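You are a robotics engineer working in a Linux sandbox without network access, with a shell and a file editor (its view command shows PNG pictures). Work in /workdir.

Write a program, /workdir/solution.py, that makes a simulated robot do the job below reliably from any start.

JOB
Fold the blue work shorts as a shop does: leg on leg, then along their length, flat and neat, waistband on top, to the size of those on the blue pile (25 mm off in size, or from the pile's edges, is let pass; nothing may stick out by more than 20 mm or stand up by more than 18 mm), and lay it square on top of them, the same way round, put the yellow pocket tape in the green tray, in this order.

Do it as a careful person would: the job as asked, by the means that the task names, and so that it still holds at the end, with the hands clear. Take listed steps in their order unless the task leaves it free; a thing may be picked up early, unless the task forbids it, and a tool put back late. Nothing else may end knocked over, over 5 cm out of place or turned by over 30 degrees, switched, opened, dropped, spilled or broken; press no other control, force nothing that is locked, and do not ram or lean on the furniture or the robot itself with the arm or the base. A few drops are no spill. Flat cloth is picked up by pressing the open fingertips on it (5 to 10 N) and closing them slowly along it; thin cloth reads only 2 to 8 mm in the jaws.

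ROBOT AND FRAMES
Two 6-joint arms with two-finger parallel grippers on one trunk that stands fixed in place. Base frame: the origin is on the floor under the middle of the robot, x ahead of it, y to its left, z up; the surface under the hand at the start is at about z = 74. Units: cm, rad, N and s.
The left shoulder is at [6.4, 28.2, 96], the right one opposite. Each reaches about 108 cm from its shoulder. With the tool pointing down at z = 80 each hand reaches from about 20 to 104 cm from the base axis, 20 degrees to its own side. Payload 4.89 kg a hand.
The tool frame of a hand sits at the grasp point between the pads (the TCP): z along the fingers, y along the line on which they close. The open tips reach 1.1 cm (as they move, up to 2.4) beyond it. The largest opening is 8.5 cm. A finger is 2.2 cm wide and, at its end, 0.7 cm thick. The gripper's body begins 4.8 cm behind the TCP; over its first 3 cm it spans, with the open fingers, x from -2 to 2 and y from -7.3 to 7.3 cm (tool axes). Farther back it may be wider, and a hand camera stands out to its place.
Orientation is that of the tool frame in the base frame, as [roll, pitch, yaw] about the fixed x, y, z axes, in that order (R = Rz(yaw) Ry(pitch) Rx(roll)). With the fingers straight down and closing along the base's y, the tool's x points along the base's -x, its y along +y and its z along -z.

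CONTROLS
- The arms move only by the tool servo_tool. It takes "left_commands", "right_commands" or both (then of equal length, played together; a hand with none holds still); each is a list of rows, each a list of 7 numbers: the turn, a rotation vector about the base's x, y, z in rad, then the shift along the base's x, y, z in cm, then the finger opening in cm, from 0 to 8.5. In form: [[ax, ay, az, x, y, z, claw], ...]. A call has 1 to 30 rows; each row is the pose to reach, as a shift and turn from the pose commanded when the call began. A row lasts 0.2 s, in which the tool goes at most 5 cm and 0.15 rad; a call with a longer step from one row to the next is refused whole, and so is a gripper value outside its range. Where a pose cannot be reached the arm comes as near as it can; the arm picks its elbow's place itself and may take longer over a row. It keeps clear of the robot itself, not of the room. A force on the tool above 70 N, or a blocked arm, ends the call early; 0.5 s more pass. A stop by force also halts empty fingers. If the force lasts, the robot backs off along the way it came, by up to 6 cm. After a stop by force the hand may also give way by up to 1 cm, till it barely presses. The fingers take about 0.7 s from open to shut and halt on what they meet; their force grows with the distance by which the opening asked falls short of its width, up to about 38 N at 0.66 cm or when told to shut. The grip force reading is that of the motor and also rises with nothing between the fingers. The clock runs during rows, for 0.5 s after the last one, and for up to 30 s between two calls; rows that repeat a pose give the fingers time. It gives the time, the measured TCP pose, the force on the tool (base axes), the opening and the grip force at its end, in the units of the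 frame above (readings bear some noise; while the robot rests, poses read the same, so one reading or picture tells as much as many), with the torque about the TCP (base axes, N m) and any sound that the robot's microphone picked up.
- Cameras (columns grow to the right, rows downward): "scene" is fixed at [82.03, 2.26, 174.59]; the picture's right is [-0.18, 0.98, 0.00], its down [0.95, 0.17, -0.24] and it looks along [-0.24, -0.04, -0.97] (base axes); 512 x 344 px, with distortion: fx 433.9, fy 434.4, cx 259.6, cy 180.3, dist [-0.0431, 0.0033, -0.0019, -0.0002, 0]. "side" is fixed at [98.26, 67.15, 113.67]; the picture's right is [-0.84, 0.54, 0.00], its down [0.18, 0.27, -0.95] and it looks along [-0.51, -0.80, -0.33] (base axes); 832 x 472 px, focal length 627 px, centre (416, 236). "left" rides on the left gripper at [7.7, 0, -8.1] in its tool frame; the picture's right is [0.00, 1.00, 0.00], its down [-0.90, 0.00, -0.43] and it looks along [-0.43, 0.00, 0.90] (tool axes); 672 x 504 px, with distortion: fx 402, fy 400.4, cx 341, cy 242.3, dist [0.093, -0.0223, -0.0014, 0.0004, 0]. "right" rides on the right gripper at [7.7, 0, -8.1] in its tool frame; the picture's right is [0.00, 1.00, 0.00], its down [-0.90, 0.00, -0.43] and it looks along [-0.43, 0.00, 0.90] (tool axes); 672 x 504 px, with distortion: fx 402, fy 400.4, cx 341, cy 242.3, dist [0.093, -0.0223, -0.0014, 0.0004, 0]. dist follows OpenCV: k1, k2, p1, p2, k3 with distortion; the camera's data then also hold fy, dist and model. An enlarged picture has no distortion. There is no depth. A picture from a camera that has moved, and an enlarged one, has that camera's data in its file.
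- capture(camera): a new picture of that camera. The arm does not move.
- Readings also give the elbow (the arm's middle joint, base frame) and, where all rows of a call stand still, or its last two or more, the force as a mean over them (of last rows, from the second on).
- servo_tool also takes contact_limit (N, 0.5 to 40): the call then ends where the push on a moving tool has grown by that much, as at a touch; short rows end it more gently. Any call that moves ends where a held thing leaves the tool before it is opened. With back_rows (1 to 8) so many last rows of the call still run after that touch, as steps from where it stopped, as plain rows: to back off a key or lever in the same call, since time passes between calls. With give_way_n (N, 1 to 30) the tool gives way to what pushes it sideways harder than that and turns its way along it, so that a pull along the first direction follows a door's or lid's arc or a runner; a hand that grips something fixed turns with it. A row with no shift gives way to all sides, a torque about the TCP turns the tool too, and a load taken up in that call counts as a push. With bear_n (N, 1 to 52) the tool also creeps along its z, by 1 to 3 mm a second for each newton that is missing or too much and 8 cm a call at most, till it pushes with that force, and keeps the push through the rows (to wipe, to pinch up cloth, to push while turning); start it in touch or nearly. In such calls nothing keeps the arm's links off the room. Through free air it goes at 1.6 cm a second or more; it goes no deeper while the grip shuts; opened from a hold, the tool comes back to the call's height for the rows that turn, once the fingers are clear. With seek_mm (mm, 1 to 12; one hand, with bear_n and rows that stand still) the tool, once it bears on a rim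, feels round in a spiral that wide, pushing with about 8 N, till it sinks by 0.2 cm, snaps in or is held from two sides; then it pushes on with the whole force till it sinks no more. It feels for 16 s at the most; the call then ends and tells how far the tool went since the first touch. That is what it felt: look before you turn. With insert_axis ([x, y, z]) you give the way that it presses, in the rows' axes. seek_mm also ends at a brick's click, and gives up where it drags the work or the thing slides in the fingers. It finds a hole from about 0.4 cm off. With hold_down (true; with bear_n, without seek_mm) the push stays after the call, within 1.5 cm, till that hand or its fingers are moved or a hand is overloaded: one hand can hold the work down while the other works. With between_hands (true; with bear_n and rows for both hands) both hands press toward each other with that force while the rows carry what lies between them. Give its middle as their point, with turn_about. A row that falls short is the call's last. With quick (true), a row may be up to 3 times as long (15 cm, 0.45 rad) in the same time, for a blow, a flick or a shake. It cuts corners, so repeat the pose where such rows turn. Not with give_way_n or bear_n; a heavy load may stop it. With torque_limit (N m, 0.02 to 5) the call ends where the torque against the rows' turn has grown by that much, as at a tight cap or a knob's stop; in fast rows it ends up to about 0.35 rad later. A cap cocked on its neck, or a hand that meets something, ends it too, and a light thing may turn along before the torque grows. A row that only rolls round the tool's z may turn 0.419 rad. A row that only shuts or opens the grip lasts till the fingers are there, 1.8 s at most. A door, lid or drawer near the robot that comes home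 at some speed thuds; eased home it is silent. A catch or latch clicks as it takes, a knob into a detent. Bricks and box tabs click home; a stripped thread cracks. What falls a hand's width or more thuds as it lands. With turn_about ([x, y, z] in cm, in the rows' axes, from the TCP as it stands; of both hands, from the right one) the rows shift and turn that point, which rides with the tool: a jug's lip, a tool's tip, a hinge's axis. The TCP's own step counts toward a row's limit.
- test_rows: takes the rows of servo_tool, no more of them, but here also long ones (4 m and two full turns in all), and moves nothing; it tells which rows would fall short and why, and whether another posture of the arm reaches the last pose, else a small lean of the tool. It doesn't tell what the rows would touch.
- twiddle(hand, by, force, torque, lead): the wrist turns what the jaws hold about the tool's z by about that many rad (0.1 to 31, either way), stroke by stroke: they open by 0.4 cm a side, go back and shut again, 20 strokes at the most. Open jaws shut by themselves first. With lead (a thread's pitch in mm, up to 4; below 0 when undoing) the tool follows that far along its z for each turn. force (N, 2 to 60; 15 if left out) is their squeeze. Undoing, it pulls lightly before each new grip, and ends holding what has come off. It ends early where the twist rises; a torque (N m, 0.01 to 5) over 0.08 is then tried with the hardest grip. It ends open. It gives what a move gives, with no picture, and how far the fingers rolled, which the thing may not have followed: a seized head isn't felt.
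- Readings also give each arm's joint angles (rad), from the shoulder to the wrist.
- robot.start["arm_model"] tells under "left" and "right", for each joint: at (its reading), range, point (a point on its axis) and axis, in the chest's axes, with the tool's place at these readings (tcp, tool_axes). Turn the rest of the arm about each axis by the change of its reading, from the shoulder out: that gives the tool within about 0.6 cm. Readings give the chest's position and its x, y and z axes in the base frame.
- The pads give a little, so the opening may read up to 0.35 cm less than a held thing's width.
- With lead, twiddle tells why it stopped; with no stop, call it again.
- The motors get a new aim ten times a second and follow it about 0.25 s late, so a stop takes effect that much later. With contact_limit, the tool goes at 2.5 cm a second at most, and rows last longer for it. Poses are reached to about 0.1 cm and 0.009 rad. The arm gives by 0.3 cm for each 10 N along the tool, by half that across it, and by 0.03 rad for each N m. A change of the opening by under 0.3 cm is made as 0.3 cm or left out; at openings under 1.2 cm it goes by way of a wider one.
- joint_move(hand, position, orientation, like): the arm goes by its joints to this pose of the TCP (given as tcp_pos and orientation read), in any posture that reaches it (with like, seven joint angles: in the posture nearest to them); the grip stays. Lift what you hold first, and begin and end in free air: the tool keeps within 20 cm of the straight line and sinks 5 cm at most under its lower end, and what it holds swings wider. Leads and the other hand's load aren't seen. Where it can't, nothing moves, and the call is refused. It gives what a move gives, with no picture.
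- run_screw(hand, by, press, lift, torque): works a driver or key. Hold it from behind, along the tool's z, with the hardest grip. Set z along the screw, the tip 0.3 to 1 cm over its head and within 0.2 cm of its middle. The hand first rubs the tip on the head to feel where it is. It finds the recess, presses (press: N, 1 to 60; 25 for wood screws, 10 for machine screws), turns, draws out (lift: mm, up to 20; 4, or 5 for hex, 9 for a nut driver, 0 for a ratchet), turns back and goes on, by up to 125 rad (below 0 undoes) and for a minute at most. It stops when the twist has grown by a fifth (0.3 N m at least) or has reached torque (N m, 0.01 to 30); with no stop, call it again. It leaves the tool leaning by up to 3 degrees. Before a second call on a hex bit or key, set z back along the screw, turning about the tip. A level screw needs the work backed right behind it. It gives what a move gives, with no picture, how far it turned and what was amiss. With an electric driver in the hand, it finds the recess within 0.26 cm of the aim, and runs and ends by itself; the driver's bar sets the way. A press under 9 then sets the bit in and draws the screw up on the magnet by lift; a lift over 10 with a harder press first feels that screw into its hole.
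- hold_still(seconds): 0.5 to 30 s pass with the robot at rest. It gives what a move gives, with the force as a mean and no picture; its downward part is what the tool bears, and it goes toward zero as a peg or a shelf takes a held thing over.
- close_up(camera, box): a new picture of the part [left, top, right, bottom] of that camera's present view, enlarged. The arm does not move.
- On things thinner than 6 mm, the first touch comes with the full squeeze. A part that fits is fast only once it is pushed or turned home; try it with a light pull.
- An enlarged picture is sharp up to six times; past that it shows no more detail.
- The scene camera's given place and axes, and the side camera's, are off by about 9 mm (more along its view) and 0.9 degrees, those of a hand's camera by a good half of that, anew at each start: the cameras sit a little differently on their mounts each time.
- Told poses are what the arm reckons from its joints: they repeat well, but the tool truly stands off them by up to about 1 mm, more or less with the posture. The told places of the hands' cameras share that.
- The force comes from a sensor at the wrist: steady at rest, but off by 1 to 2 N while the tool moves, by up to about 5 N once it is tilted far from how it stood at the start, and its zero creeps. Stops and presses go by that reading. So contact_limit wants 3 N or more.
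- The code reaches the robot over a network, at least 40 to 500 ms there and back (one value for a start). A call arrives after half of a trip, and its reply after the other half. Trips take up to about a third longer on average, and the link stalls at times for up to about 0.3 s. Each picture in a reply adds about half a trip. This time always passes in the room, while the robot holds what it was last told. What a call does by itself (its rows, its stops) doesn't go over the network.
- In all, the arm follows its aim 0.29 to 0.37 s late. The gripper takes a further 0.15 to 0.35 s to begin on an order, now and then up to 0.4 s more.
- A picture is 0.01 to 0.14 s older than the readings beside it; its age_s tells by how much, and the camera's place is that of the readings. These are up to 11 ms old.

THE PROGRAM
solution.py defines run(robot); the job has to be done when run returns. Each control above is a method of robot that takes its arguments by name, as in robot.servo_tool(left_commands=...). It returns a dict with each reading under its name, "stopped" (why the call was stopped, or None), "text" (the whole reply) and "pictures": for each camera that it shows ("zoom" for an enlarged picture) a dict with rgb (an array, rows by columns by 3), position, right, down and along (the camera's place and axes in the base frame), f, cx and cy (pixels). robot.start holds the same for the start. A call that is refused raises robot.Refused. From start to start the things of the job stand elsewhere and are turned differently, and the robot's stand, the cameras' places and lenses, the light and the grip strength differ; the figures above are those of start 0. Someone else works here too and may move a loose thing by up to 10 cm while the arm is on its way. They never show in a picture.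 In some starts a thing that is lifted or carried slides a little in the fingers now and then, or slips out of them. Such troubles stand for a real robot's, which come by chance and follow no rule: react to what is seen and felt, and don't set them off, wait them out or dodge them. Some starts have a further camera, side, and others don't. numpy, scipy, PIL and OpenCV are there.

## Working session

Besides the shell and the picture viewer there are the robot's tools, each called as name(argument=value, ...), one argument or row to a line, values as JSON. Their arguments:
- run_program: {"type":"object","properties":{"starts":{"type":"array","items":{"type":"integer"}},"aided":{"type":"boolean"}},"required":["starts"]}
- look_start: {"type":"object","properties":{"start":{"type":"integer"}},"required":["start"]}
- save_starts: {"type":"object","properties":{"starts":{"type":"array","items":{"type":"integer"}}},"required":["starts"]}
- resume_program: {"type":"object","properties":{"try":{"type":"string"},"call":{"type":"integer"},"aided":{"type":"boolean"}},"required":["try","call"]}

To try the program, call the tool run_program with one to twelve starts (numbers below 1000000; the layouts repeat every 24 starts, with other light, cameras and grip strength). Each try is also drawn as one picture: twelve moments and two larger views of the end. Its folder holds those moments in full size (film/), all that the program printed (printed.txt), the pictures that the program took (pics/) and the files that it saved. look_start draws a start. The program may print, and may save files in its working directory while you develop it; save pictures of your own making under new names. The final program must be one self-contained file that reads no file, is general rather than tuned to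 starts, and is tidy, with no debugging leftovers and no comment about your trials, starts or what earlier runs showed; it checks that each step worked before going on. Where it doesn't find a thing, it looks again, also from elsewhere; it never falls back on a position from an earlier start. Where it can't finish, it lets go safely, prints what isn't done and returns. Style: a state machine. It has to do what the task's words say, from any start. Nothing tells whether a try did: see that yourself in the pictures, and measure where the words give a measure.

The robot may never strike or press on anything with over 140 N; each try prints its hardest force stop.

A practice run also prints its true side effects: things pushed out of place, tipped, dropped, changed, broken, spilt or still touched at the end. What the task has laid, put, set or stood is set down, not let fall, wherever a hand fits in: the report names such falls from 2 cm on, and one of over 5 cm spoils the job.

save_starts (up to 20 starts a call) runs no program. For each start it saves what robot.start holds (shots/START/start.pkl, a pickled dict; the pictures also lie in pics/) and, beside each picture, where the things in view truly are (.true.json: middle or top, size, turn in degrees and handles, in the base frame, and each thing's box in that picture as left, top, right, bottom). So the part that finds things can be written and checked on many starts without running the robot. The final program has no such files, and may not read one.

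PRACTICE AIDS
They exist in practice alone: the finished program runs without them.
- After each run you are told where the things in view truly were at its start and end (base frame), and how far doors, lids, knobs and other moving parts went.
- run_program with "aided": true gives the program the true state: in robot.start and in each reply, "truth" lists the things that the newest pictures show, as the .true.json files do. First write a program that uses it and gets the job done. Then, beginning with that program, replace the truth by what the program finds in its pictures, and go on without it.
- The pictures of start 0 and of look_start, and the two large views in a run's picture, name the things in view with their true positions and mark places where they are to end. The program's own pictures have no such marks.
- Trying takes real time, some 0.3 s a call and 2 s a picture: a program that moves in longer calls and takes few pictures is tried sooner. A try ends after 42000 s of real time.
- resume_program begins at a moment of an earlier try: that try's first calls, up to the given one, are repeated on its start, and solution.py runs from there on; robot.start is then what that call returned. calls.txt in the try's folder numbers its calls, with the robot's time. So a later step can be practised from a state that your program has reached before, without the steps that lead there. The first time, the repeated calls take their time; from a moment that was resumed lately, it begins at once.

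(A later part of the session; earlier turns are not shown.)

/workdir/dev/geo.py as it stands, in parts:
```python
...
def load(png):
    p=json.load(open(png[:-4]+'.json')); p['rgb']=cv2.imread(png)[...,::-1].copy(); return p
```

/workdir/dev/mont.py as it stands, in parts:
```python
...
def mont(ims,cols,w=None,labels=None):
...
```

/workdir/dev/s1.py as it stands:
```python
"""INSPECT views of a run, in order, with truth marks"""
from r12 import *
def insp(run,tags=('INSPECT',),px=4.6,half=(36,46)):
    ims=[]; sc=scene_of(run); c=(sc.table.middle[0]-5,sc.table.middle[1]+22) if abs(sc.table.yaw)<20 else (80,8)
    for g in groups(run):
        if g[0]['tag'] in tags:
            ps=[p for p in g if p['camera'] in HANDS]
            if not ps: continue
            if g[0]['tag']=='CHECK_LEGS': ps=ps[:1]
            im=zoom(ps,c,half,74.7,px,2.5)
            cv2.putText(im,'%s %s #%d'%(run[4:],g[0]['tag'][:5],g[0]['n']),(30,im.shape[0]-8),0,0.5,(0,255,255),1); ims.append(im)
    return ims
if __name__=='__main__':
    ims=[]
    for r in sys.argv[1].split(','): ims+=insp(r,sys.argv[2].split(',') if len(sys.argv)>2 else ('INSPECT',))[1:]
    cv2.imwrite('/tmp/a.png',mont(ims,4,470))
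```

View /tmp/a.png

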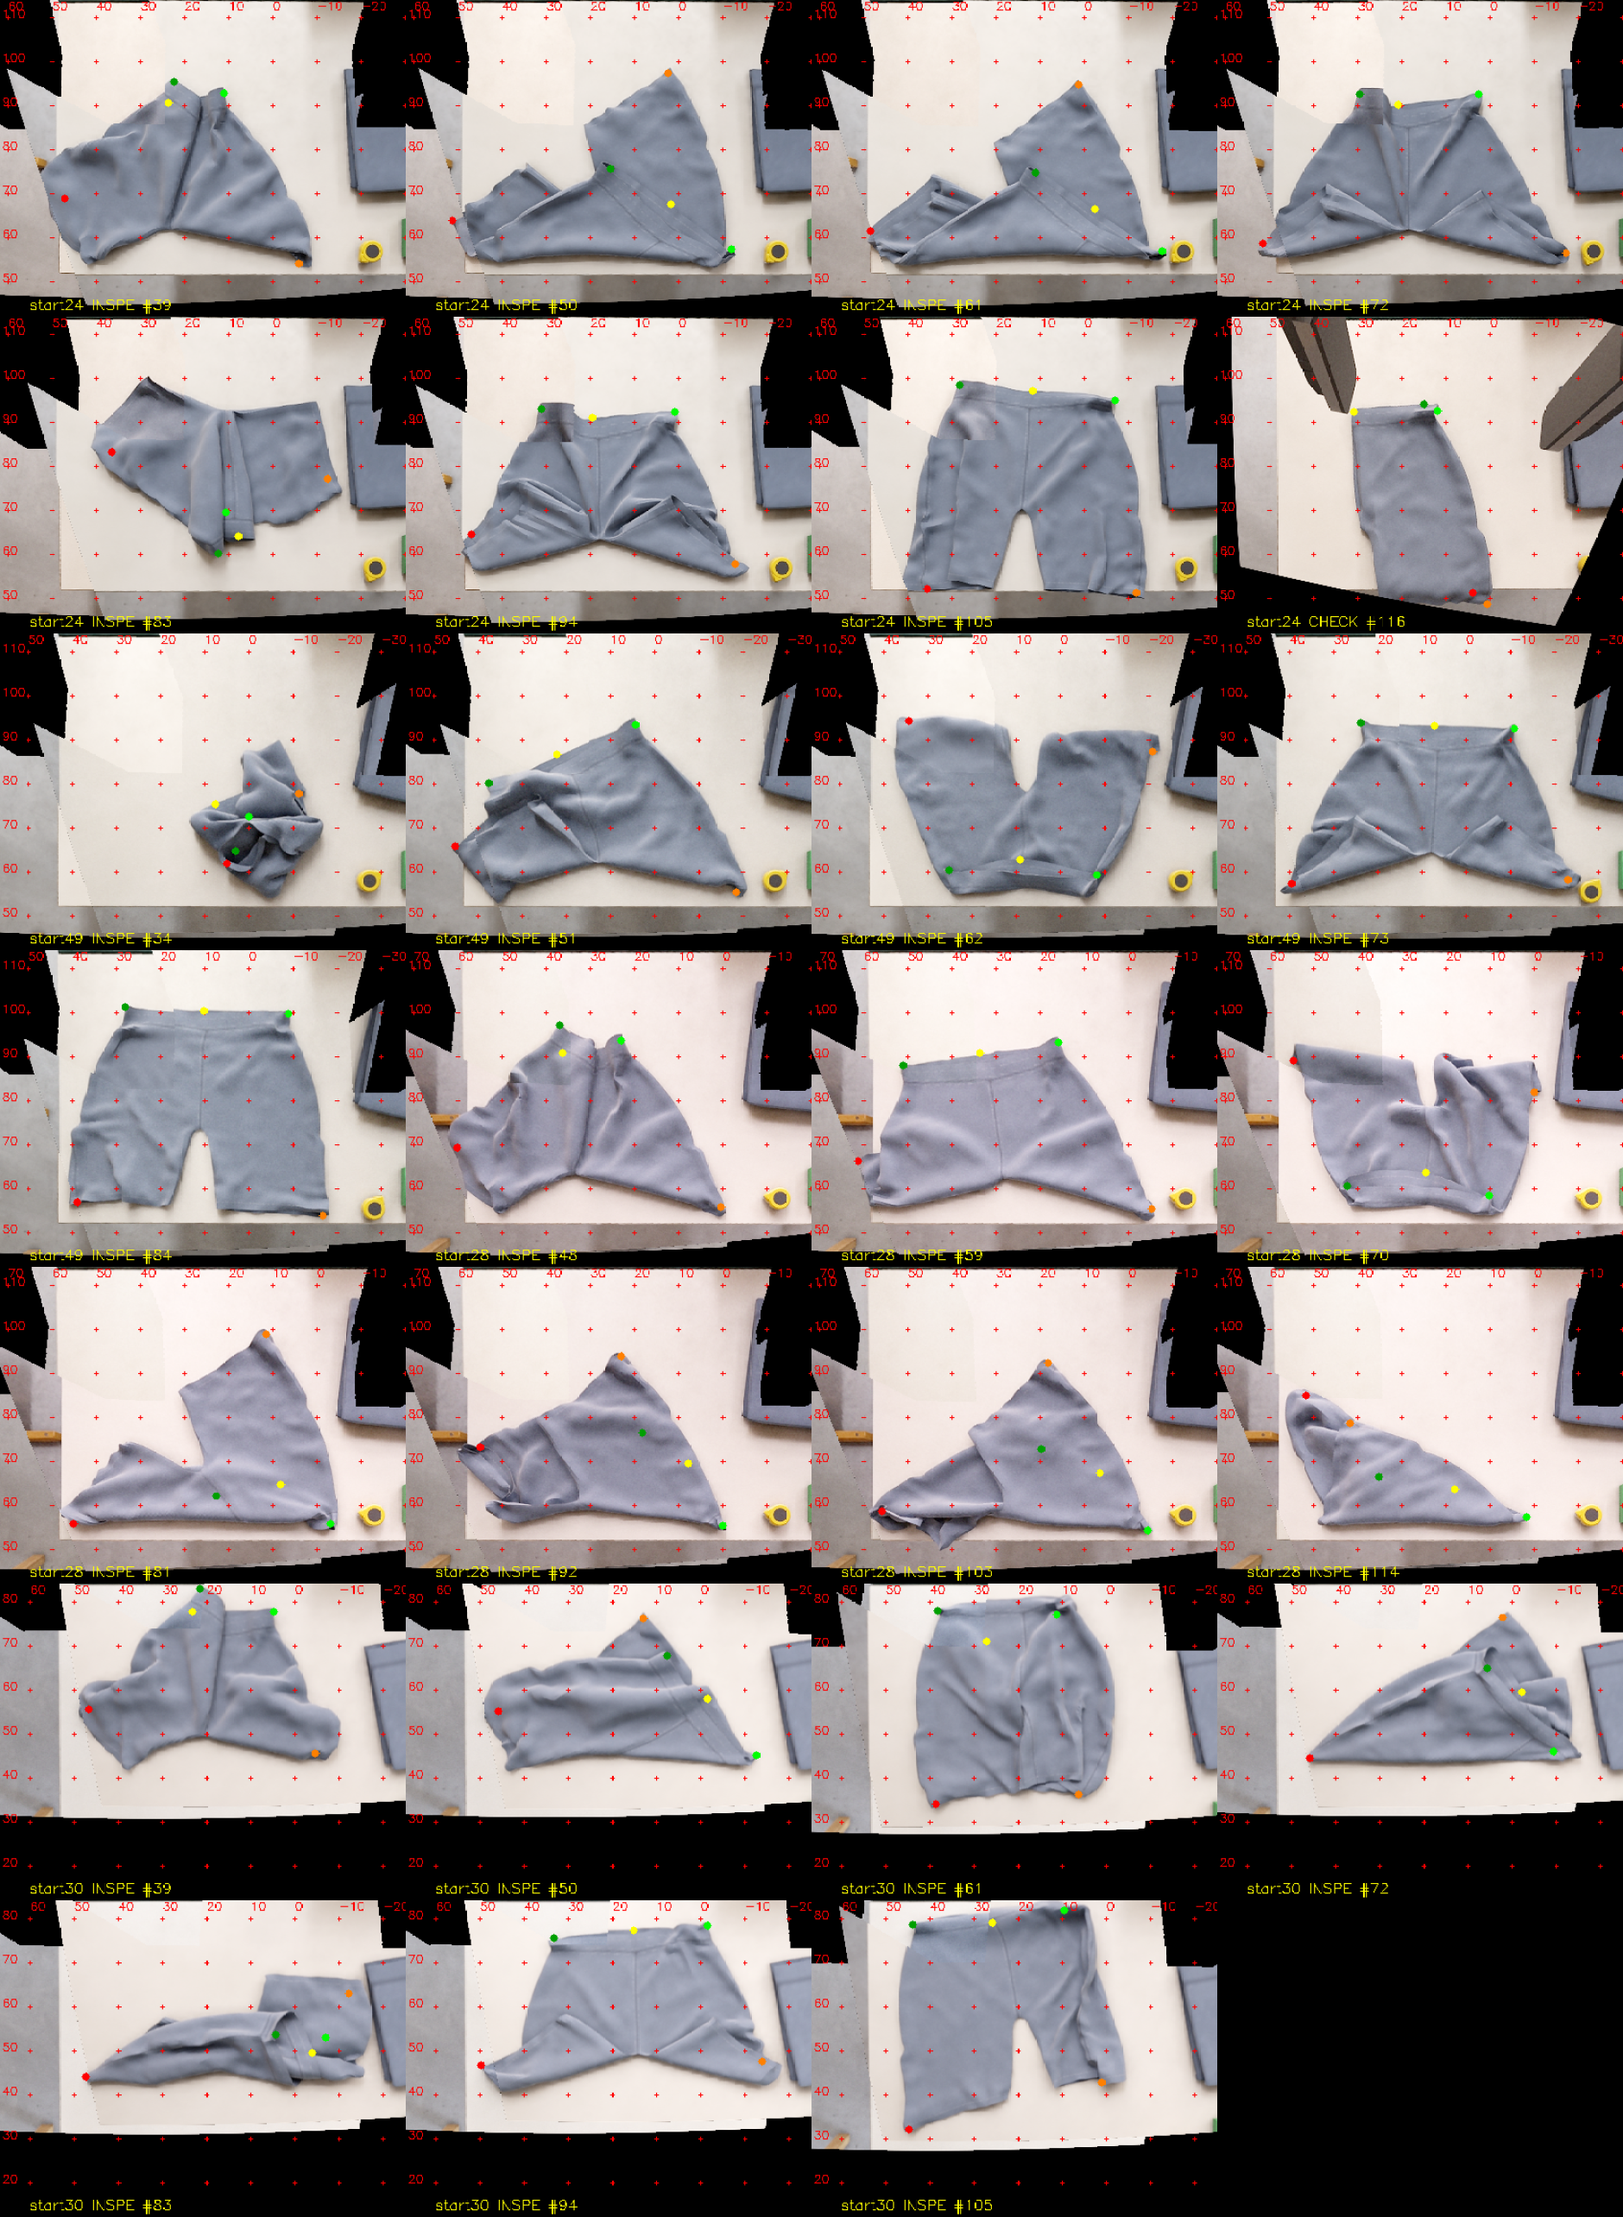

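```bash
cd /workdir/runs; grep -v "own \[" 015_start73/log.txt | sed -n 12,62p | cut -c1-330; python3 - <<'E'
import pickle,glob
for r in ('015_start73','015_start61'):
    last=None
    for f in sorted(glob.glob(f'/workdir/runs/{r}/cap*.pkl')):
        p=pickle.load(open(f,'rb'))
        s=[(t['name'][:12],[round(v) for v in t.get('centre',t.get('middle',[]))]) for t in p['truth'] or [] if 'own_corners' not in t and ('tray' in t['name'] or 'tape' in t['name'])]
        if s and s!=last and not set(map(str,s))<=set(map(str,last or [])): print(r,f[-7:-4],p['tag'],s); last=s
E
```

```text
  #10 rows 8 wall 38 t 9.6  L [73.6 33.1 95.5] F[ 0.3  0.3 -0.8] o8.52 R [ 62.9 -45.6  95.7] F[-0.7 -1.1 -0.1] o8.52
  #11 capture left CALIBRATE
  #12 capture right CALIBRATE
mount {'left': [0.14, 0.77, -0.06, -0.41, -0.25, -0.11], 'right': [0.1, -0.24, 0.17, 0.3, 0.38, -0.09]} pile [ 76.5 -23.3] -10.625866053980872 tray [ 60.5 -40.9] 90.0 tape [72.2 29.3] table [ 82.8 -11. ] -0.11675634980201721 [30.8 54.8]
[{'name': 'yellow pocket tape', 'centre': [72.4, 29.3, 75.4], 'size': [5.0, 4.8, 2.8], 'yaw': -16.0, 'tilt': 0, 'foot_top_z': [74.0, 76.8]}, {'name': 'green tray', 'top': [60.5, -41.0, 74.4], 'size': [13.0, 7.6], 'yaw': -90.0}, {'name': 'green tray', 'centre': [60.5, -41.0, 75.2], 'size': [14.0, 8.5, 2.4], 'yaw': -90.0, 'tilt': 
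== PARK_TAPE
  #13 rows 5 wall 52 t 12.9  L [76.6 29.3 97.7] F[-0.3  0.  -0.1] o8.52
  #14 capture left PARK_TAPE
  #15 rows 7 wall 61 t 15.3  L [72.2 29.3 81. ] F[0.  0.  0.7] o8.52 R [ 44. -46. 116.] F[-0.4  0.  -0.2] o8.52
  #16 rows 5 wall 70 t 17.8  L [72.3 29.3 76.5] F[0.1 0.  0.7] o8.52
  #17 rows 1 wall 76 t 19.5  L [72.3 29.3 76.5] F[0.1 0.3 1.1] o5.08
  #18 rows 17 wall 89 t 23.6  L [ 58.  -26.5  79. ] F[ 0.1  0.1 -1. ] o5.08
  #19 rows 5 wall 94 t 25.4  L [ 58.  -26.5  76.5] F[ 0.3 -0.1  0.5] o5.08
  #20 rows 6 wall 101 t 27.3  L [ 58.1 -26.5  82.5] F[0.1 0.  0.3] o6.48
== PARK_TAPE
  #21 rows 10 wall 112 t 30.2  L [ 43.9  46.  116. ] F[ 0.2 -0.3  0.6] o8.52 R [ 62.4 -26.3  97.7] F[-0.5 -0.7  0.5] o8.52
  #22 capture right PARK_TAPE
  #23 rows 4 wall 119 t 32.0  L [ 44.1  46.  116. ] F[ 0.5 -0.4  0. ] o8.52 R [ 58.  -26.2  81. ] F[-0.1 -0.6  0.1] o8.52
  #24 rows 5 wall 129 t 34.5  R [ 58.  -26.2  76.4] F[-0.4 -0.8  0.5] o8.52
  #25 rows 1 wall 134 t 36.4  R [ 58.  -26.2  76.4] F[-0.5 -0.7  0.4] o3.80
TROUBLE Trouble('the tape is not in the fingers')
== trouble
  #26 capture scene trouble
  #27 capture side trouble
== PARK_TAPE
  #28 rows 5 wall 143 t 38.7  R [ 62.4 -26.1  97.8] F[-0.2 -1.7  0.5] o8.52
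  #29 capture right PARK_TAPE
  #30 rows 4 wall 149 t 40.5  L [ 44.  46. 116.] F[-0.1  0.   0.5] o8.52 R [ 62. -30.  81.] F[ 0.1 -0.5  0.8] o8.52
  #31 rows 5 wall 156 t 43.1  R [ 62.  -30.   76.5] F[ 0.1 -0.9 -0.2] o8.52
  #32 rows 1 wall 181 t 48.8  R [ 62.  -30.   76.6] F[-0.9 -0.3  3.5] o5.16
  #33 rows 11 wall 196 t 51.7  R [ 58.  -59.6  77.8] F[-1.  -0.6 -1.5] o5.16
  #34 rows 3 wall 203 t 53.3 stopped in row 3 (right hand): the force on the tool changed by as much as was asked; the commanded pose now l R [ 58.  -59.6  76.6] F[ 0.1 -0.4 -0.1] o5.16
  #35 rows 6 wall 210 t 55.2  R [ 58.1 -59.6  82.7] F[ 0.1 -0.8 -0.2] o6.52
== PARK_TAPE
== INSPECT
  #36 rows 8 wall 219 t 57.6  L [ 66.1  16.8 122.8] F[ 0.4  0.2 -0.2] o8.52 R [ 69.5 -17.8 123.5] F[ 0.1 -1.4 -0.3] o8.48
     ! heard: thud
  #37 capture left INSPECT
  #38 capture right INSPECT
area 526.4375 seam None lay None
== LIFT_HEAP
  #39 rows 8 wall 236 t 60.7  L [63.8  2.5 76.8] F[ 0.9 -0.4  1.1] o4.52
  #40 rows 13 wall 312 t 64.0  L [64.1  2.6 76.8] F[2.4 0.5 6.2] o0.48
  #41 rows 2 wall 336 t 65.1  L [63.7  2.4 80.3] F[ 0.3 -0.1 -0.4] o0.48
== TAKE_TAIL
  #42 rows 30 wall 483 t 72.4  L [ 71.1  37.  101. ] F[ 0.1 -0.8 -1. ] o0.48 R [ 44. -46. 116.] F[ 0.3 -0.7  0.2] o8.48
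  #43 rows 8 wall 536 t 74.8  L [ 71.1  41.  101. ] F[ 0.8 -0.6 -1.1] o0.48 R [ 65.8   2.5 111.7] F[-0.1 -0.7  0. ] o8.48
  #44 capture right TAKE_TAIL
  #45 rows 7 wall 598 t 77.1  R [64.3  5.3 76.7] F[ 0.2 -0.4  0.9] o4.48
  #46 rows 13 wall 675 t 80.5  R [64.6  5.4 76.8] F[0.6 0.5 7.5] o0.20
  #47 rows 2 wall 700 t 81.6  R [64.2  5.4 80.2] F[-0.4 -0.7 -0.2] o0.20
015_start73 002 SURVEY [('yellow pocke', [72, 29, 75]), ('green tray', [])]
015_start73 008 CALIBRATE [('yellow pocke', [72, 29, 75]), ('green tray', []), ('green tray', [60, -41, 75])]
015_start73 022 PARK_TAPE [('yellow pocke', [58, -26, 75]), ('green tray', []), ('green tray', [60, -41, 75])]
015_start73 026 trouble [('yellow pocke', [62, -30, 75]), ('green tray', []), ('green tray', [60, -41, 75])]
015_start73 037 INSPECT [('yellow pocke', [58, -59, 75]), ('green tray', [])]
015_start61 002 SURVEY [('yellow pocke', [54, 14, 75]), ('green tray', [])]
015_start61 008 CALIBRATE [('yellow pocke', [54, 14, 75]), ('green tray', []), ('green tray', [56, -36, 75])]
015_start61 018 trouble [('yellow pocke', [57, 22, 75]), ('green tray', [])]
015_start61 029 INSPECT [('yellow pocke', [54, -54, 75]), ('green tray', [])]
```

```bash
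cd /workdir/dev; cat ideal.py; cat all.sh; cat maps.py; cat r12.py | head -30; grep -h "rows" ../runs/015_start{48,73,61,59}/log.txt | grep "stopped in row" | grep " L .* R " | sed -E 's/.*(#[0-9]+).* L (\[[^]]*\]).* R (\[[^]]*\]).*/\1 \2 \3/' | head -12
```

```text
"""mock with the cloth set to its ideal state after each step: checks reach and plans per layout"""
from mock import *
def go(n,slips=()):
    d=f'/tmp/mock/{n}'; os.makedirs(d,exist_ok=True); os.chdir(d); os.system('rm -f *')
    spec=importlib.util.spec_from_file_location('sol','/workdir/solution.py'); sol=importlib.util.module_from_spec(spec); spec.loader.exec_module(sol)
    m=Mock(n,None,slips); S=sol.State; notes=[]
    def put(frame,ab,z=74.3): c=m.cloth; c.x=np.c_[frame.place(ab),np.full(len(ab),z)]; c.v[:]=0; c.awake=0
    class J(sol.Dev):
        FORCED=0
        def step(s,state):
            w=len(m.warn); nxt=super().step(state); a,b=-m.cloth.uv[:,0],m.cloth.uv[:,1]; sc=s.scene
            if state is S.SPREAD:
                span=50. if s.visits[state]==1 else 63.; f=sc.place_to_spread(span,s.spread_depth); t=np.clip((-a-28.7)/17.8,0,1); s.lay=sol.Lay(f,list(f.place([(0,-span/2),(0,span/2)])+max(1-sc.table.clearance(f.origin),0)*f.a),False)
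                A=37+np.maximum(a,-28.7)-t*(10*abs(b)/29.7); B=b*(1+t*0.15)*(span/63)
                if span==50: B=B*np.interp(a,(-28,0),(1.15,0.45))
                else: B=B-3*A/37
                put(f,np.c_[A,B]); notes.append('spread %s %.0f'%(f.origin,f.yaw))
            if state is S.OPEN_OUT and nxt is S.INSPECT: f=sc.place_to_open_out(); put(f,np.c_[a+2,b]); notes.append('open %s %.0f'%(f.origin,f.yaw))
            if state is S.LAY_DOUBLED and nxt is S.CHECK_LEGS: put(s.doubled,np.c_[a,abs(b)]); notes.append('double %s %.0f'%(s.doubled.origin,s.doubled.yaw))
            if state is S.FLING:
                put(sc.pile,np.c_[abs(a+26.8)+5.5,abs(b)],77.8); g=sol.far_edge(s.body.capture('scene'),sc.pile,sc.table)-s.pile_edge; notes.append('lanes %d %d'%((~np.isnan(g)).sum(),(~np.isnan(s.pile_edge)).sum())); nxt=S.STACK
            if state is S.STACK: put(sc.pile,np.c_[abs(a+26.8),abs(b)],77.8)
            if len(m.warn)>w:
                ws=[x for x in m.warn[w:] if 'overstretch' not in x]
                if ws: notes.append('WARN %s %s'%(state.name,ws[::max(1,len(ws)//2)][:3]))
            return nxt
        def swing(s,reach,span):
            r=super().swing(reach,span); s.reach=reach; return r
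        def pinch(s,pinches,**k):
            if s.trail[-1]=='OPEN_OUT': notes.append('waist tilt %s yaw %s'%([round(np.degrees(np.arccos(min(1,-p.pose.rot[2,2])))) for p in pinches.values()],[round(p.yaw-s.lay.frame.yaw) for p in pinches.values()]))
            super().pinch(pinches,**k)
    j=J(m); old=j.hands.longest_drape
    def ld(ends,drag,depth,longest,roll=0.0):
        p=old(ends,drag,depth,longest,roll)
        if p: notes.append('run%.0f'%min(sol.dist(p[0][h].tip[:2],p[-1][h].tip[:2]) for h in p[0]))
        return p
    j.hands.longest_drape=ld; j.run(); print('## layout',n,'reach',getattr(j,'reach',None),'|',' | '.join(notes))
for n in map(int,sys.argv[1].split(',')): go(n,[float(x) for x in sys.argv[2].split(',')] if len(sys.argv)>2 else ())
cd /workdir/dev; sh mk.sh ${3:-e13.py}
(python3 ideal.py $1 > /tmp/m1.txt 2>&1 &  python3 ideal.py $2 > /tmp/m2.txt 2>&1; wait); cat /tmp/m1.txt /tmp/m2.txt | grep -v '^STACK [0-9]\|^FLING [0-9]' | uniq -c | sed 's/^ *1 //; s/SURVEY CALIBRATE[ PARK_TAPE]* INSPECT LIFT_HEAP TAKE_TAIL SPREAD INSPECT/../; s/OPEN_OUT INSPECT LEG_ON_LEG LAY_DOUBLED CHECK_LEGS FOLD FLING STACK CHECK_STACK STOW_TAPE CHECK_TAPE/OK/' | cut -c1-520
from r12 import *
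def mscene(n):
    L=[l for l in open(f'/tmp/mock/{n}/log.txt') if l.startswith('mount')][-1]
    v=[float(x) for x in re.findall(r'-?\d+\.?\d*(?:e-?\d+)?',L[L.index('pile'):])]
    sc=Scene(ARM); sc.pile,sc.tray,sc.tape=Frame(v[0:2],v[2]),Frame(v[3:5],v[5]),Frame(v[6:8],0)
    t=sc.table=Table.__new__(Table); t.middle,t.yaw,t.half=np.array(v[8:10]),v[10],np.array(v[11:13]); t.inward=direction(t.yaw); t.across=left_of(t.inward); t.mask=t.clearance(Grid.XY)>0
    from t2 import truth
    c=np.array(truth(n)['blue work shorts']['centre'][:2]); sc.heap=Shorts([],np.linalg.norm(Grid.XY-c,axis=2)<14); sc.tape0=sc.tape.origin
    sc.tape=Frame(sc.parking_place(sc.heap,'left'),0); sc.tape1=sc.tape.origin; sc.tape=sc.tape if sc.tape_is_parked() else Frame(sc.parking_place(sc.heap,'right'),0); return sc
FULL=np.vstack([HALF_SHORTS,HALF_SHORTS[-2:0:-1]*(1,-1)])
def draw(sc,n):
    im=np.zeros(Grid.SHAPE+(3,),np.uint8); im[sc.table.mask]=110; im[sc.pile_mask()]=(60,70,130); im[sc.tray_mask()]=(0,140,0); im[sc.heap.mask]=90
    dot(im,sc.tape.origin,(255,220,0),10); dot(im,sc.tape1,(140,120,0),10); dot(im,sc.tape0,(140,120,0),10)
    for h in HANDS:
        for r in (90,103): poly(im,[ARM[h].base[:2]+r*direction(a) for a in range(-80,81,2)],(60,60,60),False)
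    f=sc.place_to_spread(63.); poly(im,f.place([(0,-31.5),(0,31.5),(15,28),(37,19),(37,-19),(15,-28)]),(255,255,255),w=2)
    o=sc.place_to_open_out(); poly(im,o.place(FULL+(2,0)),(255,80,80),w=2)
    out='%d tape %s spread %s %.0f open %s %.0f'%(n,sc.tape.origin,f.origin,f.yaw,o.origin,o.yaw)
    for h,col in (('left',(0,255,255)),('right',(255,0,255))):
        d=sc.place_to_double(h,36.0); poly(im,d.place(HALF_SHORTS),col,w=2); out+=' %s %s %.0f'%(h,d.origin,d.yaw)
    print(out); return show(im[40:620,:500])
if __name__=='__main__':
    cv2.imwrite('/tmp/a.png',mont([draw(mscene(n),n) for n in map(int,sys.argv[1].split(','))],3,580))
from off import *
import importlib.util
exec(open('/workdir/dev/job.py').read())
import ast
def scene_of(run):
    L=[l for l in open(f'/workdir/runs/{run}/log.txt') if l.startswith('mount')][-1]
    v=[float(x) for x in re.findall(r'-?\d+\.?\d*(?:e-?\d+)?',L[L.index('pile'):])]
    sc=Scene(ARM); sc.pile,sc.tray,sc.tape=Frame(v[0:2],v[2]),Frame(v[3:5],v[5]),Frame(v[6:8],0)
    t=sc.table=Table.__new__(Table); t.middle,t.yaw,t.half=np.array(v[8:10]),v[10],np.array(v[11:13]); t.inward=direction(t.yaw); t.across=left_of(t.inward); t.mask=t.clearance(Grid.XY)>0
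    return sc
if __name__=='__main__':
  ims=[]
  for r in sys.argv[1].split(','):
    sc=scene_of(r)
    for g in groups(r):
        if g[0]['tag']!='TAKE_TAIL': continue
        sh=sc.shorts(g[:1]); c=(76,12); im=zoom(g[:1],c,(22,26),74.7,9,2.5)
        px=lambda p:(int((c[1]+26-p[1])*9),int((c[0]+22-p[0])*9))
        for tip,way,ang in corners(sh.mask,3.0): cv2.circle(im,px(tip),7,(255,0,255),1); cv2.putText(im,'%d'%ang,px(tip-3*way),0,0.5,(255,0,255),1)
        cv2.polylines(im,[np.array([px(p) for p in Grid.outline(sh.mask)])],True,(0,255,0),1)
        cv2.putText(im,r,(30,im.shape[0]-8),0,0.5,(0,255,255),1); ims.append(im)
  cv2.imwrite('/tmp/a.png',mont(ims,4,468))
#42 [ 78.1  40.7 117.2] [ 77.9 -12.7 117.2]
#52 [ 78.   47.2 117.2] [ 78.  -19.4 117.2]
#62 [ 78.1  45.2 117.1] [ 77.9 -17.5 117.1]
#72 [ 37.   24.8 126.5] [ 36.9  -4.8 126.7]
#83 [ 78.1  44.4 117.1] [ 77.9 -16.4 117.2]
#93 [ 37.   24.5 126.7] [ 37.   -4.6 126.7]
#104 [ 78.   42.6 117.1] [ 78.  -14.7 117.1]
#114 [ 78.   43.4 117.1] [ 77.9 -15.7 117.2]
#124 [ 36.9  24.3 126.6] [ 37.   -4.4 126.7]
#141 [ 78.   41.9 117.2] [ 77.9 -14.  117. ]
#151 [ 37.   24.6 126.6] [ 37.   -4.6 126.7]
#162 [ 78.   43.9 117.1] [ 77.9 -15.9 117.1]
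```

```bash
cd /workdir/dev; python3 - <<'E'
from s1 import *
ims=[]
for r in ('015_start48','015_start73','015_start61','015_start59','015_start55'):
    L=insp(r,('INSPECT',),5.0,(32,44)); ims+=(L[1:4]+[np.zeros_like(L[0])]*3)[:3]
cv2.imwrite('/tmp/a.png',mont(ims,3,520))
E
for r in 48 73 61 59 55 50; do echo $r; tail -n 1 ../runs/015_start$r/printed.txt | cut -c1-250; grep "rows" ../runs/015_start$r/log.txt | grep "stopped in row" | grep " L .* R " | head -3| python3 -c "
import sys,re,numpy as np
for l in sys.stdin:
    m=re.search(r' L \[([^]]*)\] F\[([^]]*)\] o(\S+) R \[([^]]*)\] F\[([^]]*)\] o(\S+)',l); a,b=[np.array(m[k].split(),float) for k in (1,4)]; print(l.split()[0],round(np.linalg.norm(a-b),1),m[2],m[3],m[5],m[6])"; done
```

```text
48
SURVEY CALIBRATE PARK_TAPE PARK_TAPE PARK_TAPE INSPECT LIFT_HEAP TAKE_TAIL SPREAD INSPECT REGRIP SPREAD TAKE_TAIL SPREAD INSPECT OPEN_OUT INSPECT REGRIP SPREAD INSPECT OPEN_OUT INSPECT REGRIP SPREAD INSPECT REGRIP SPREAD INSPECT OPEN_OUT INSPECT REGR
#42 53.4  1.6 -3.8 -2.4 0.43  0.6  4.9 -1.8 0.19
#52 66.6  2.1 -0.4 -1.  0.00  0.6  0.4 -2.2 0.40
#62 62.7  1.9 -2.5 -2.2 0.25  0.7  3.6 -2.6 0.40
73
SURVEY CALIBRATE PARK_TAPE PARK_TAPE PARK_TAPE PARK_TAPE INSPECT LIFT_HEAP TAKE_TAIL SPREAD INSPECT REGRIP SPREAD INSPECT OPEN_OUT INSPECT REGRIP SPREAD INSPECT OPEN_OUT INSPECT REGRIP SPREAD INSPECT REGRIP SPREAD INSPECT OPEN_OUT INSPECT REGRIP LIFT
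#49 48.6  0.7 -4.1 -1.  0.48  0.4  3.8 -1.1 0.16
#59 63.1  0.9 -3.3 -0.5 0.20  0.6  3.1 -1.6 0.44
#69 29.3  0.3 -1.7 -0.6 0.32  0.2  0.4 -1.3 0.52
61
SURVEY CALIBRATE PARK_TAPE PARK_TAPE PARK_TAPE INSPECT LIFT_HEAP TAKE_TAIL SPREAD INSPECT REGRIP SPREAD INSPECT OPEN_OUT INSPECT REGRIP SPREAD INSPECT OPEN_OUT INSPECT REGRIP SPREAD INSPECT REGRIP SPREAD INSPECT OPEN_OUT INSPECT REGRIP LIFT_HEAP TAKE
#41 45.4  0.3 -3.6 -1.3 0.52 -0.4  4.6 -0.3 0.28
#51 58.5  0.3 -3.  -1.1 0.36 -0.1  3.  -0.8 0.36
#61 31.9  0.  -2.7 -1.1 0.40  0.7  2.7 -1.4 0.44
59
SURVEY CALIBRATE PARK_TAPE PARK_TAPE INSPECT LIFT_HEAP TAKE_TAIL SPREAD INSPECT REGRIP SPREAD INSPECT OPEN_OUT INSPECT REGRIP SPREAD INSPECT REGRIP SPREAD INSPECT OPEN_OUT INSPECT REGRIP SPREAD INSPECT REGRIP LIFT_HEAP TAKE_TAIL SPREAD INSPECT OPEN_O
#35 52.6  0.2 -0.9 -1.  0.60 -0.4  2.  -0.7 0.36
#45 66.0  1.  -1.4 -0.7 0.29 -0.2  2.6  0.  0.40
#55 29.7  0.7 -3.5 -1.3 0.43  0.   3.4 -1.2 0.53
55
SURVEY CALIBRATE PARK_TAPE PARK_TAPE INSPECT LIFT_HEAP TAKE_TAIL SPREAD INSPECT REGRIP SPREAD TAKE_TAIL SPREAD INSPECT SURVEY SURVEY SURVEY SURVEY SURVEY SURVEY SURVEY SURVEY SURVEY SURVEY SURVEY SURVEY SURVEY SURVEY SURVEY SURVEY SURVEY SURVEY SURVE
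#34 52.7 -1.  -3.8 -0.6 0.60  1.9  2.  -1.3 0.31
#44 60.6 -1.1 -3.3 -0.4 0.29  1.8  2.4 -2.  0.47
#45 58.4 -0.7 -1.6  1.8 0.00  1.6 -1.6 -2.  0.47
50
SURVEY CALIBRATE PARK_TAPE PARK_TAPE PARK_TAPE INSPECT LIFT_HEAP TAKE_TAIL SPREAD INSPECT REGRIP SPREAD INSPECT OPEN_OUT INSPECT LEG_ON_LEG LAY_DOUBLED CHECK_LEGS FOLD FLING FLING FLING STACK CHECK_STACK RESTACK FLING FLING FLING STACK CHECK_STACK UN
#42 45.6 -1.5 -3.3 -1.4 0.52  0.3  4.4 -0.8 0.36
#52 59.9 -1.5 -3.  -1.3 0.36  0.   3.8 -0.6 0.29
#62 32.2  0.5 -3.  -1.4 0.40  0.   2.8 -0.7 0.40
```

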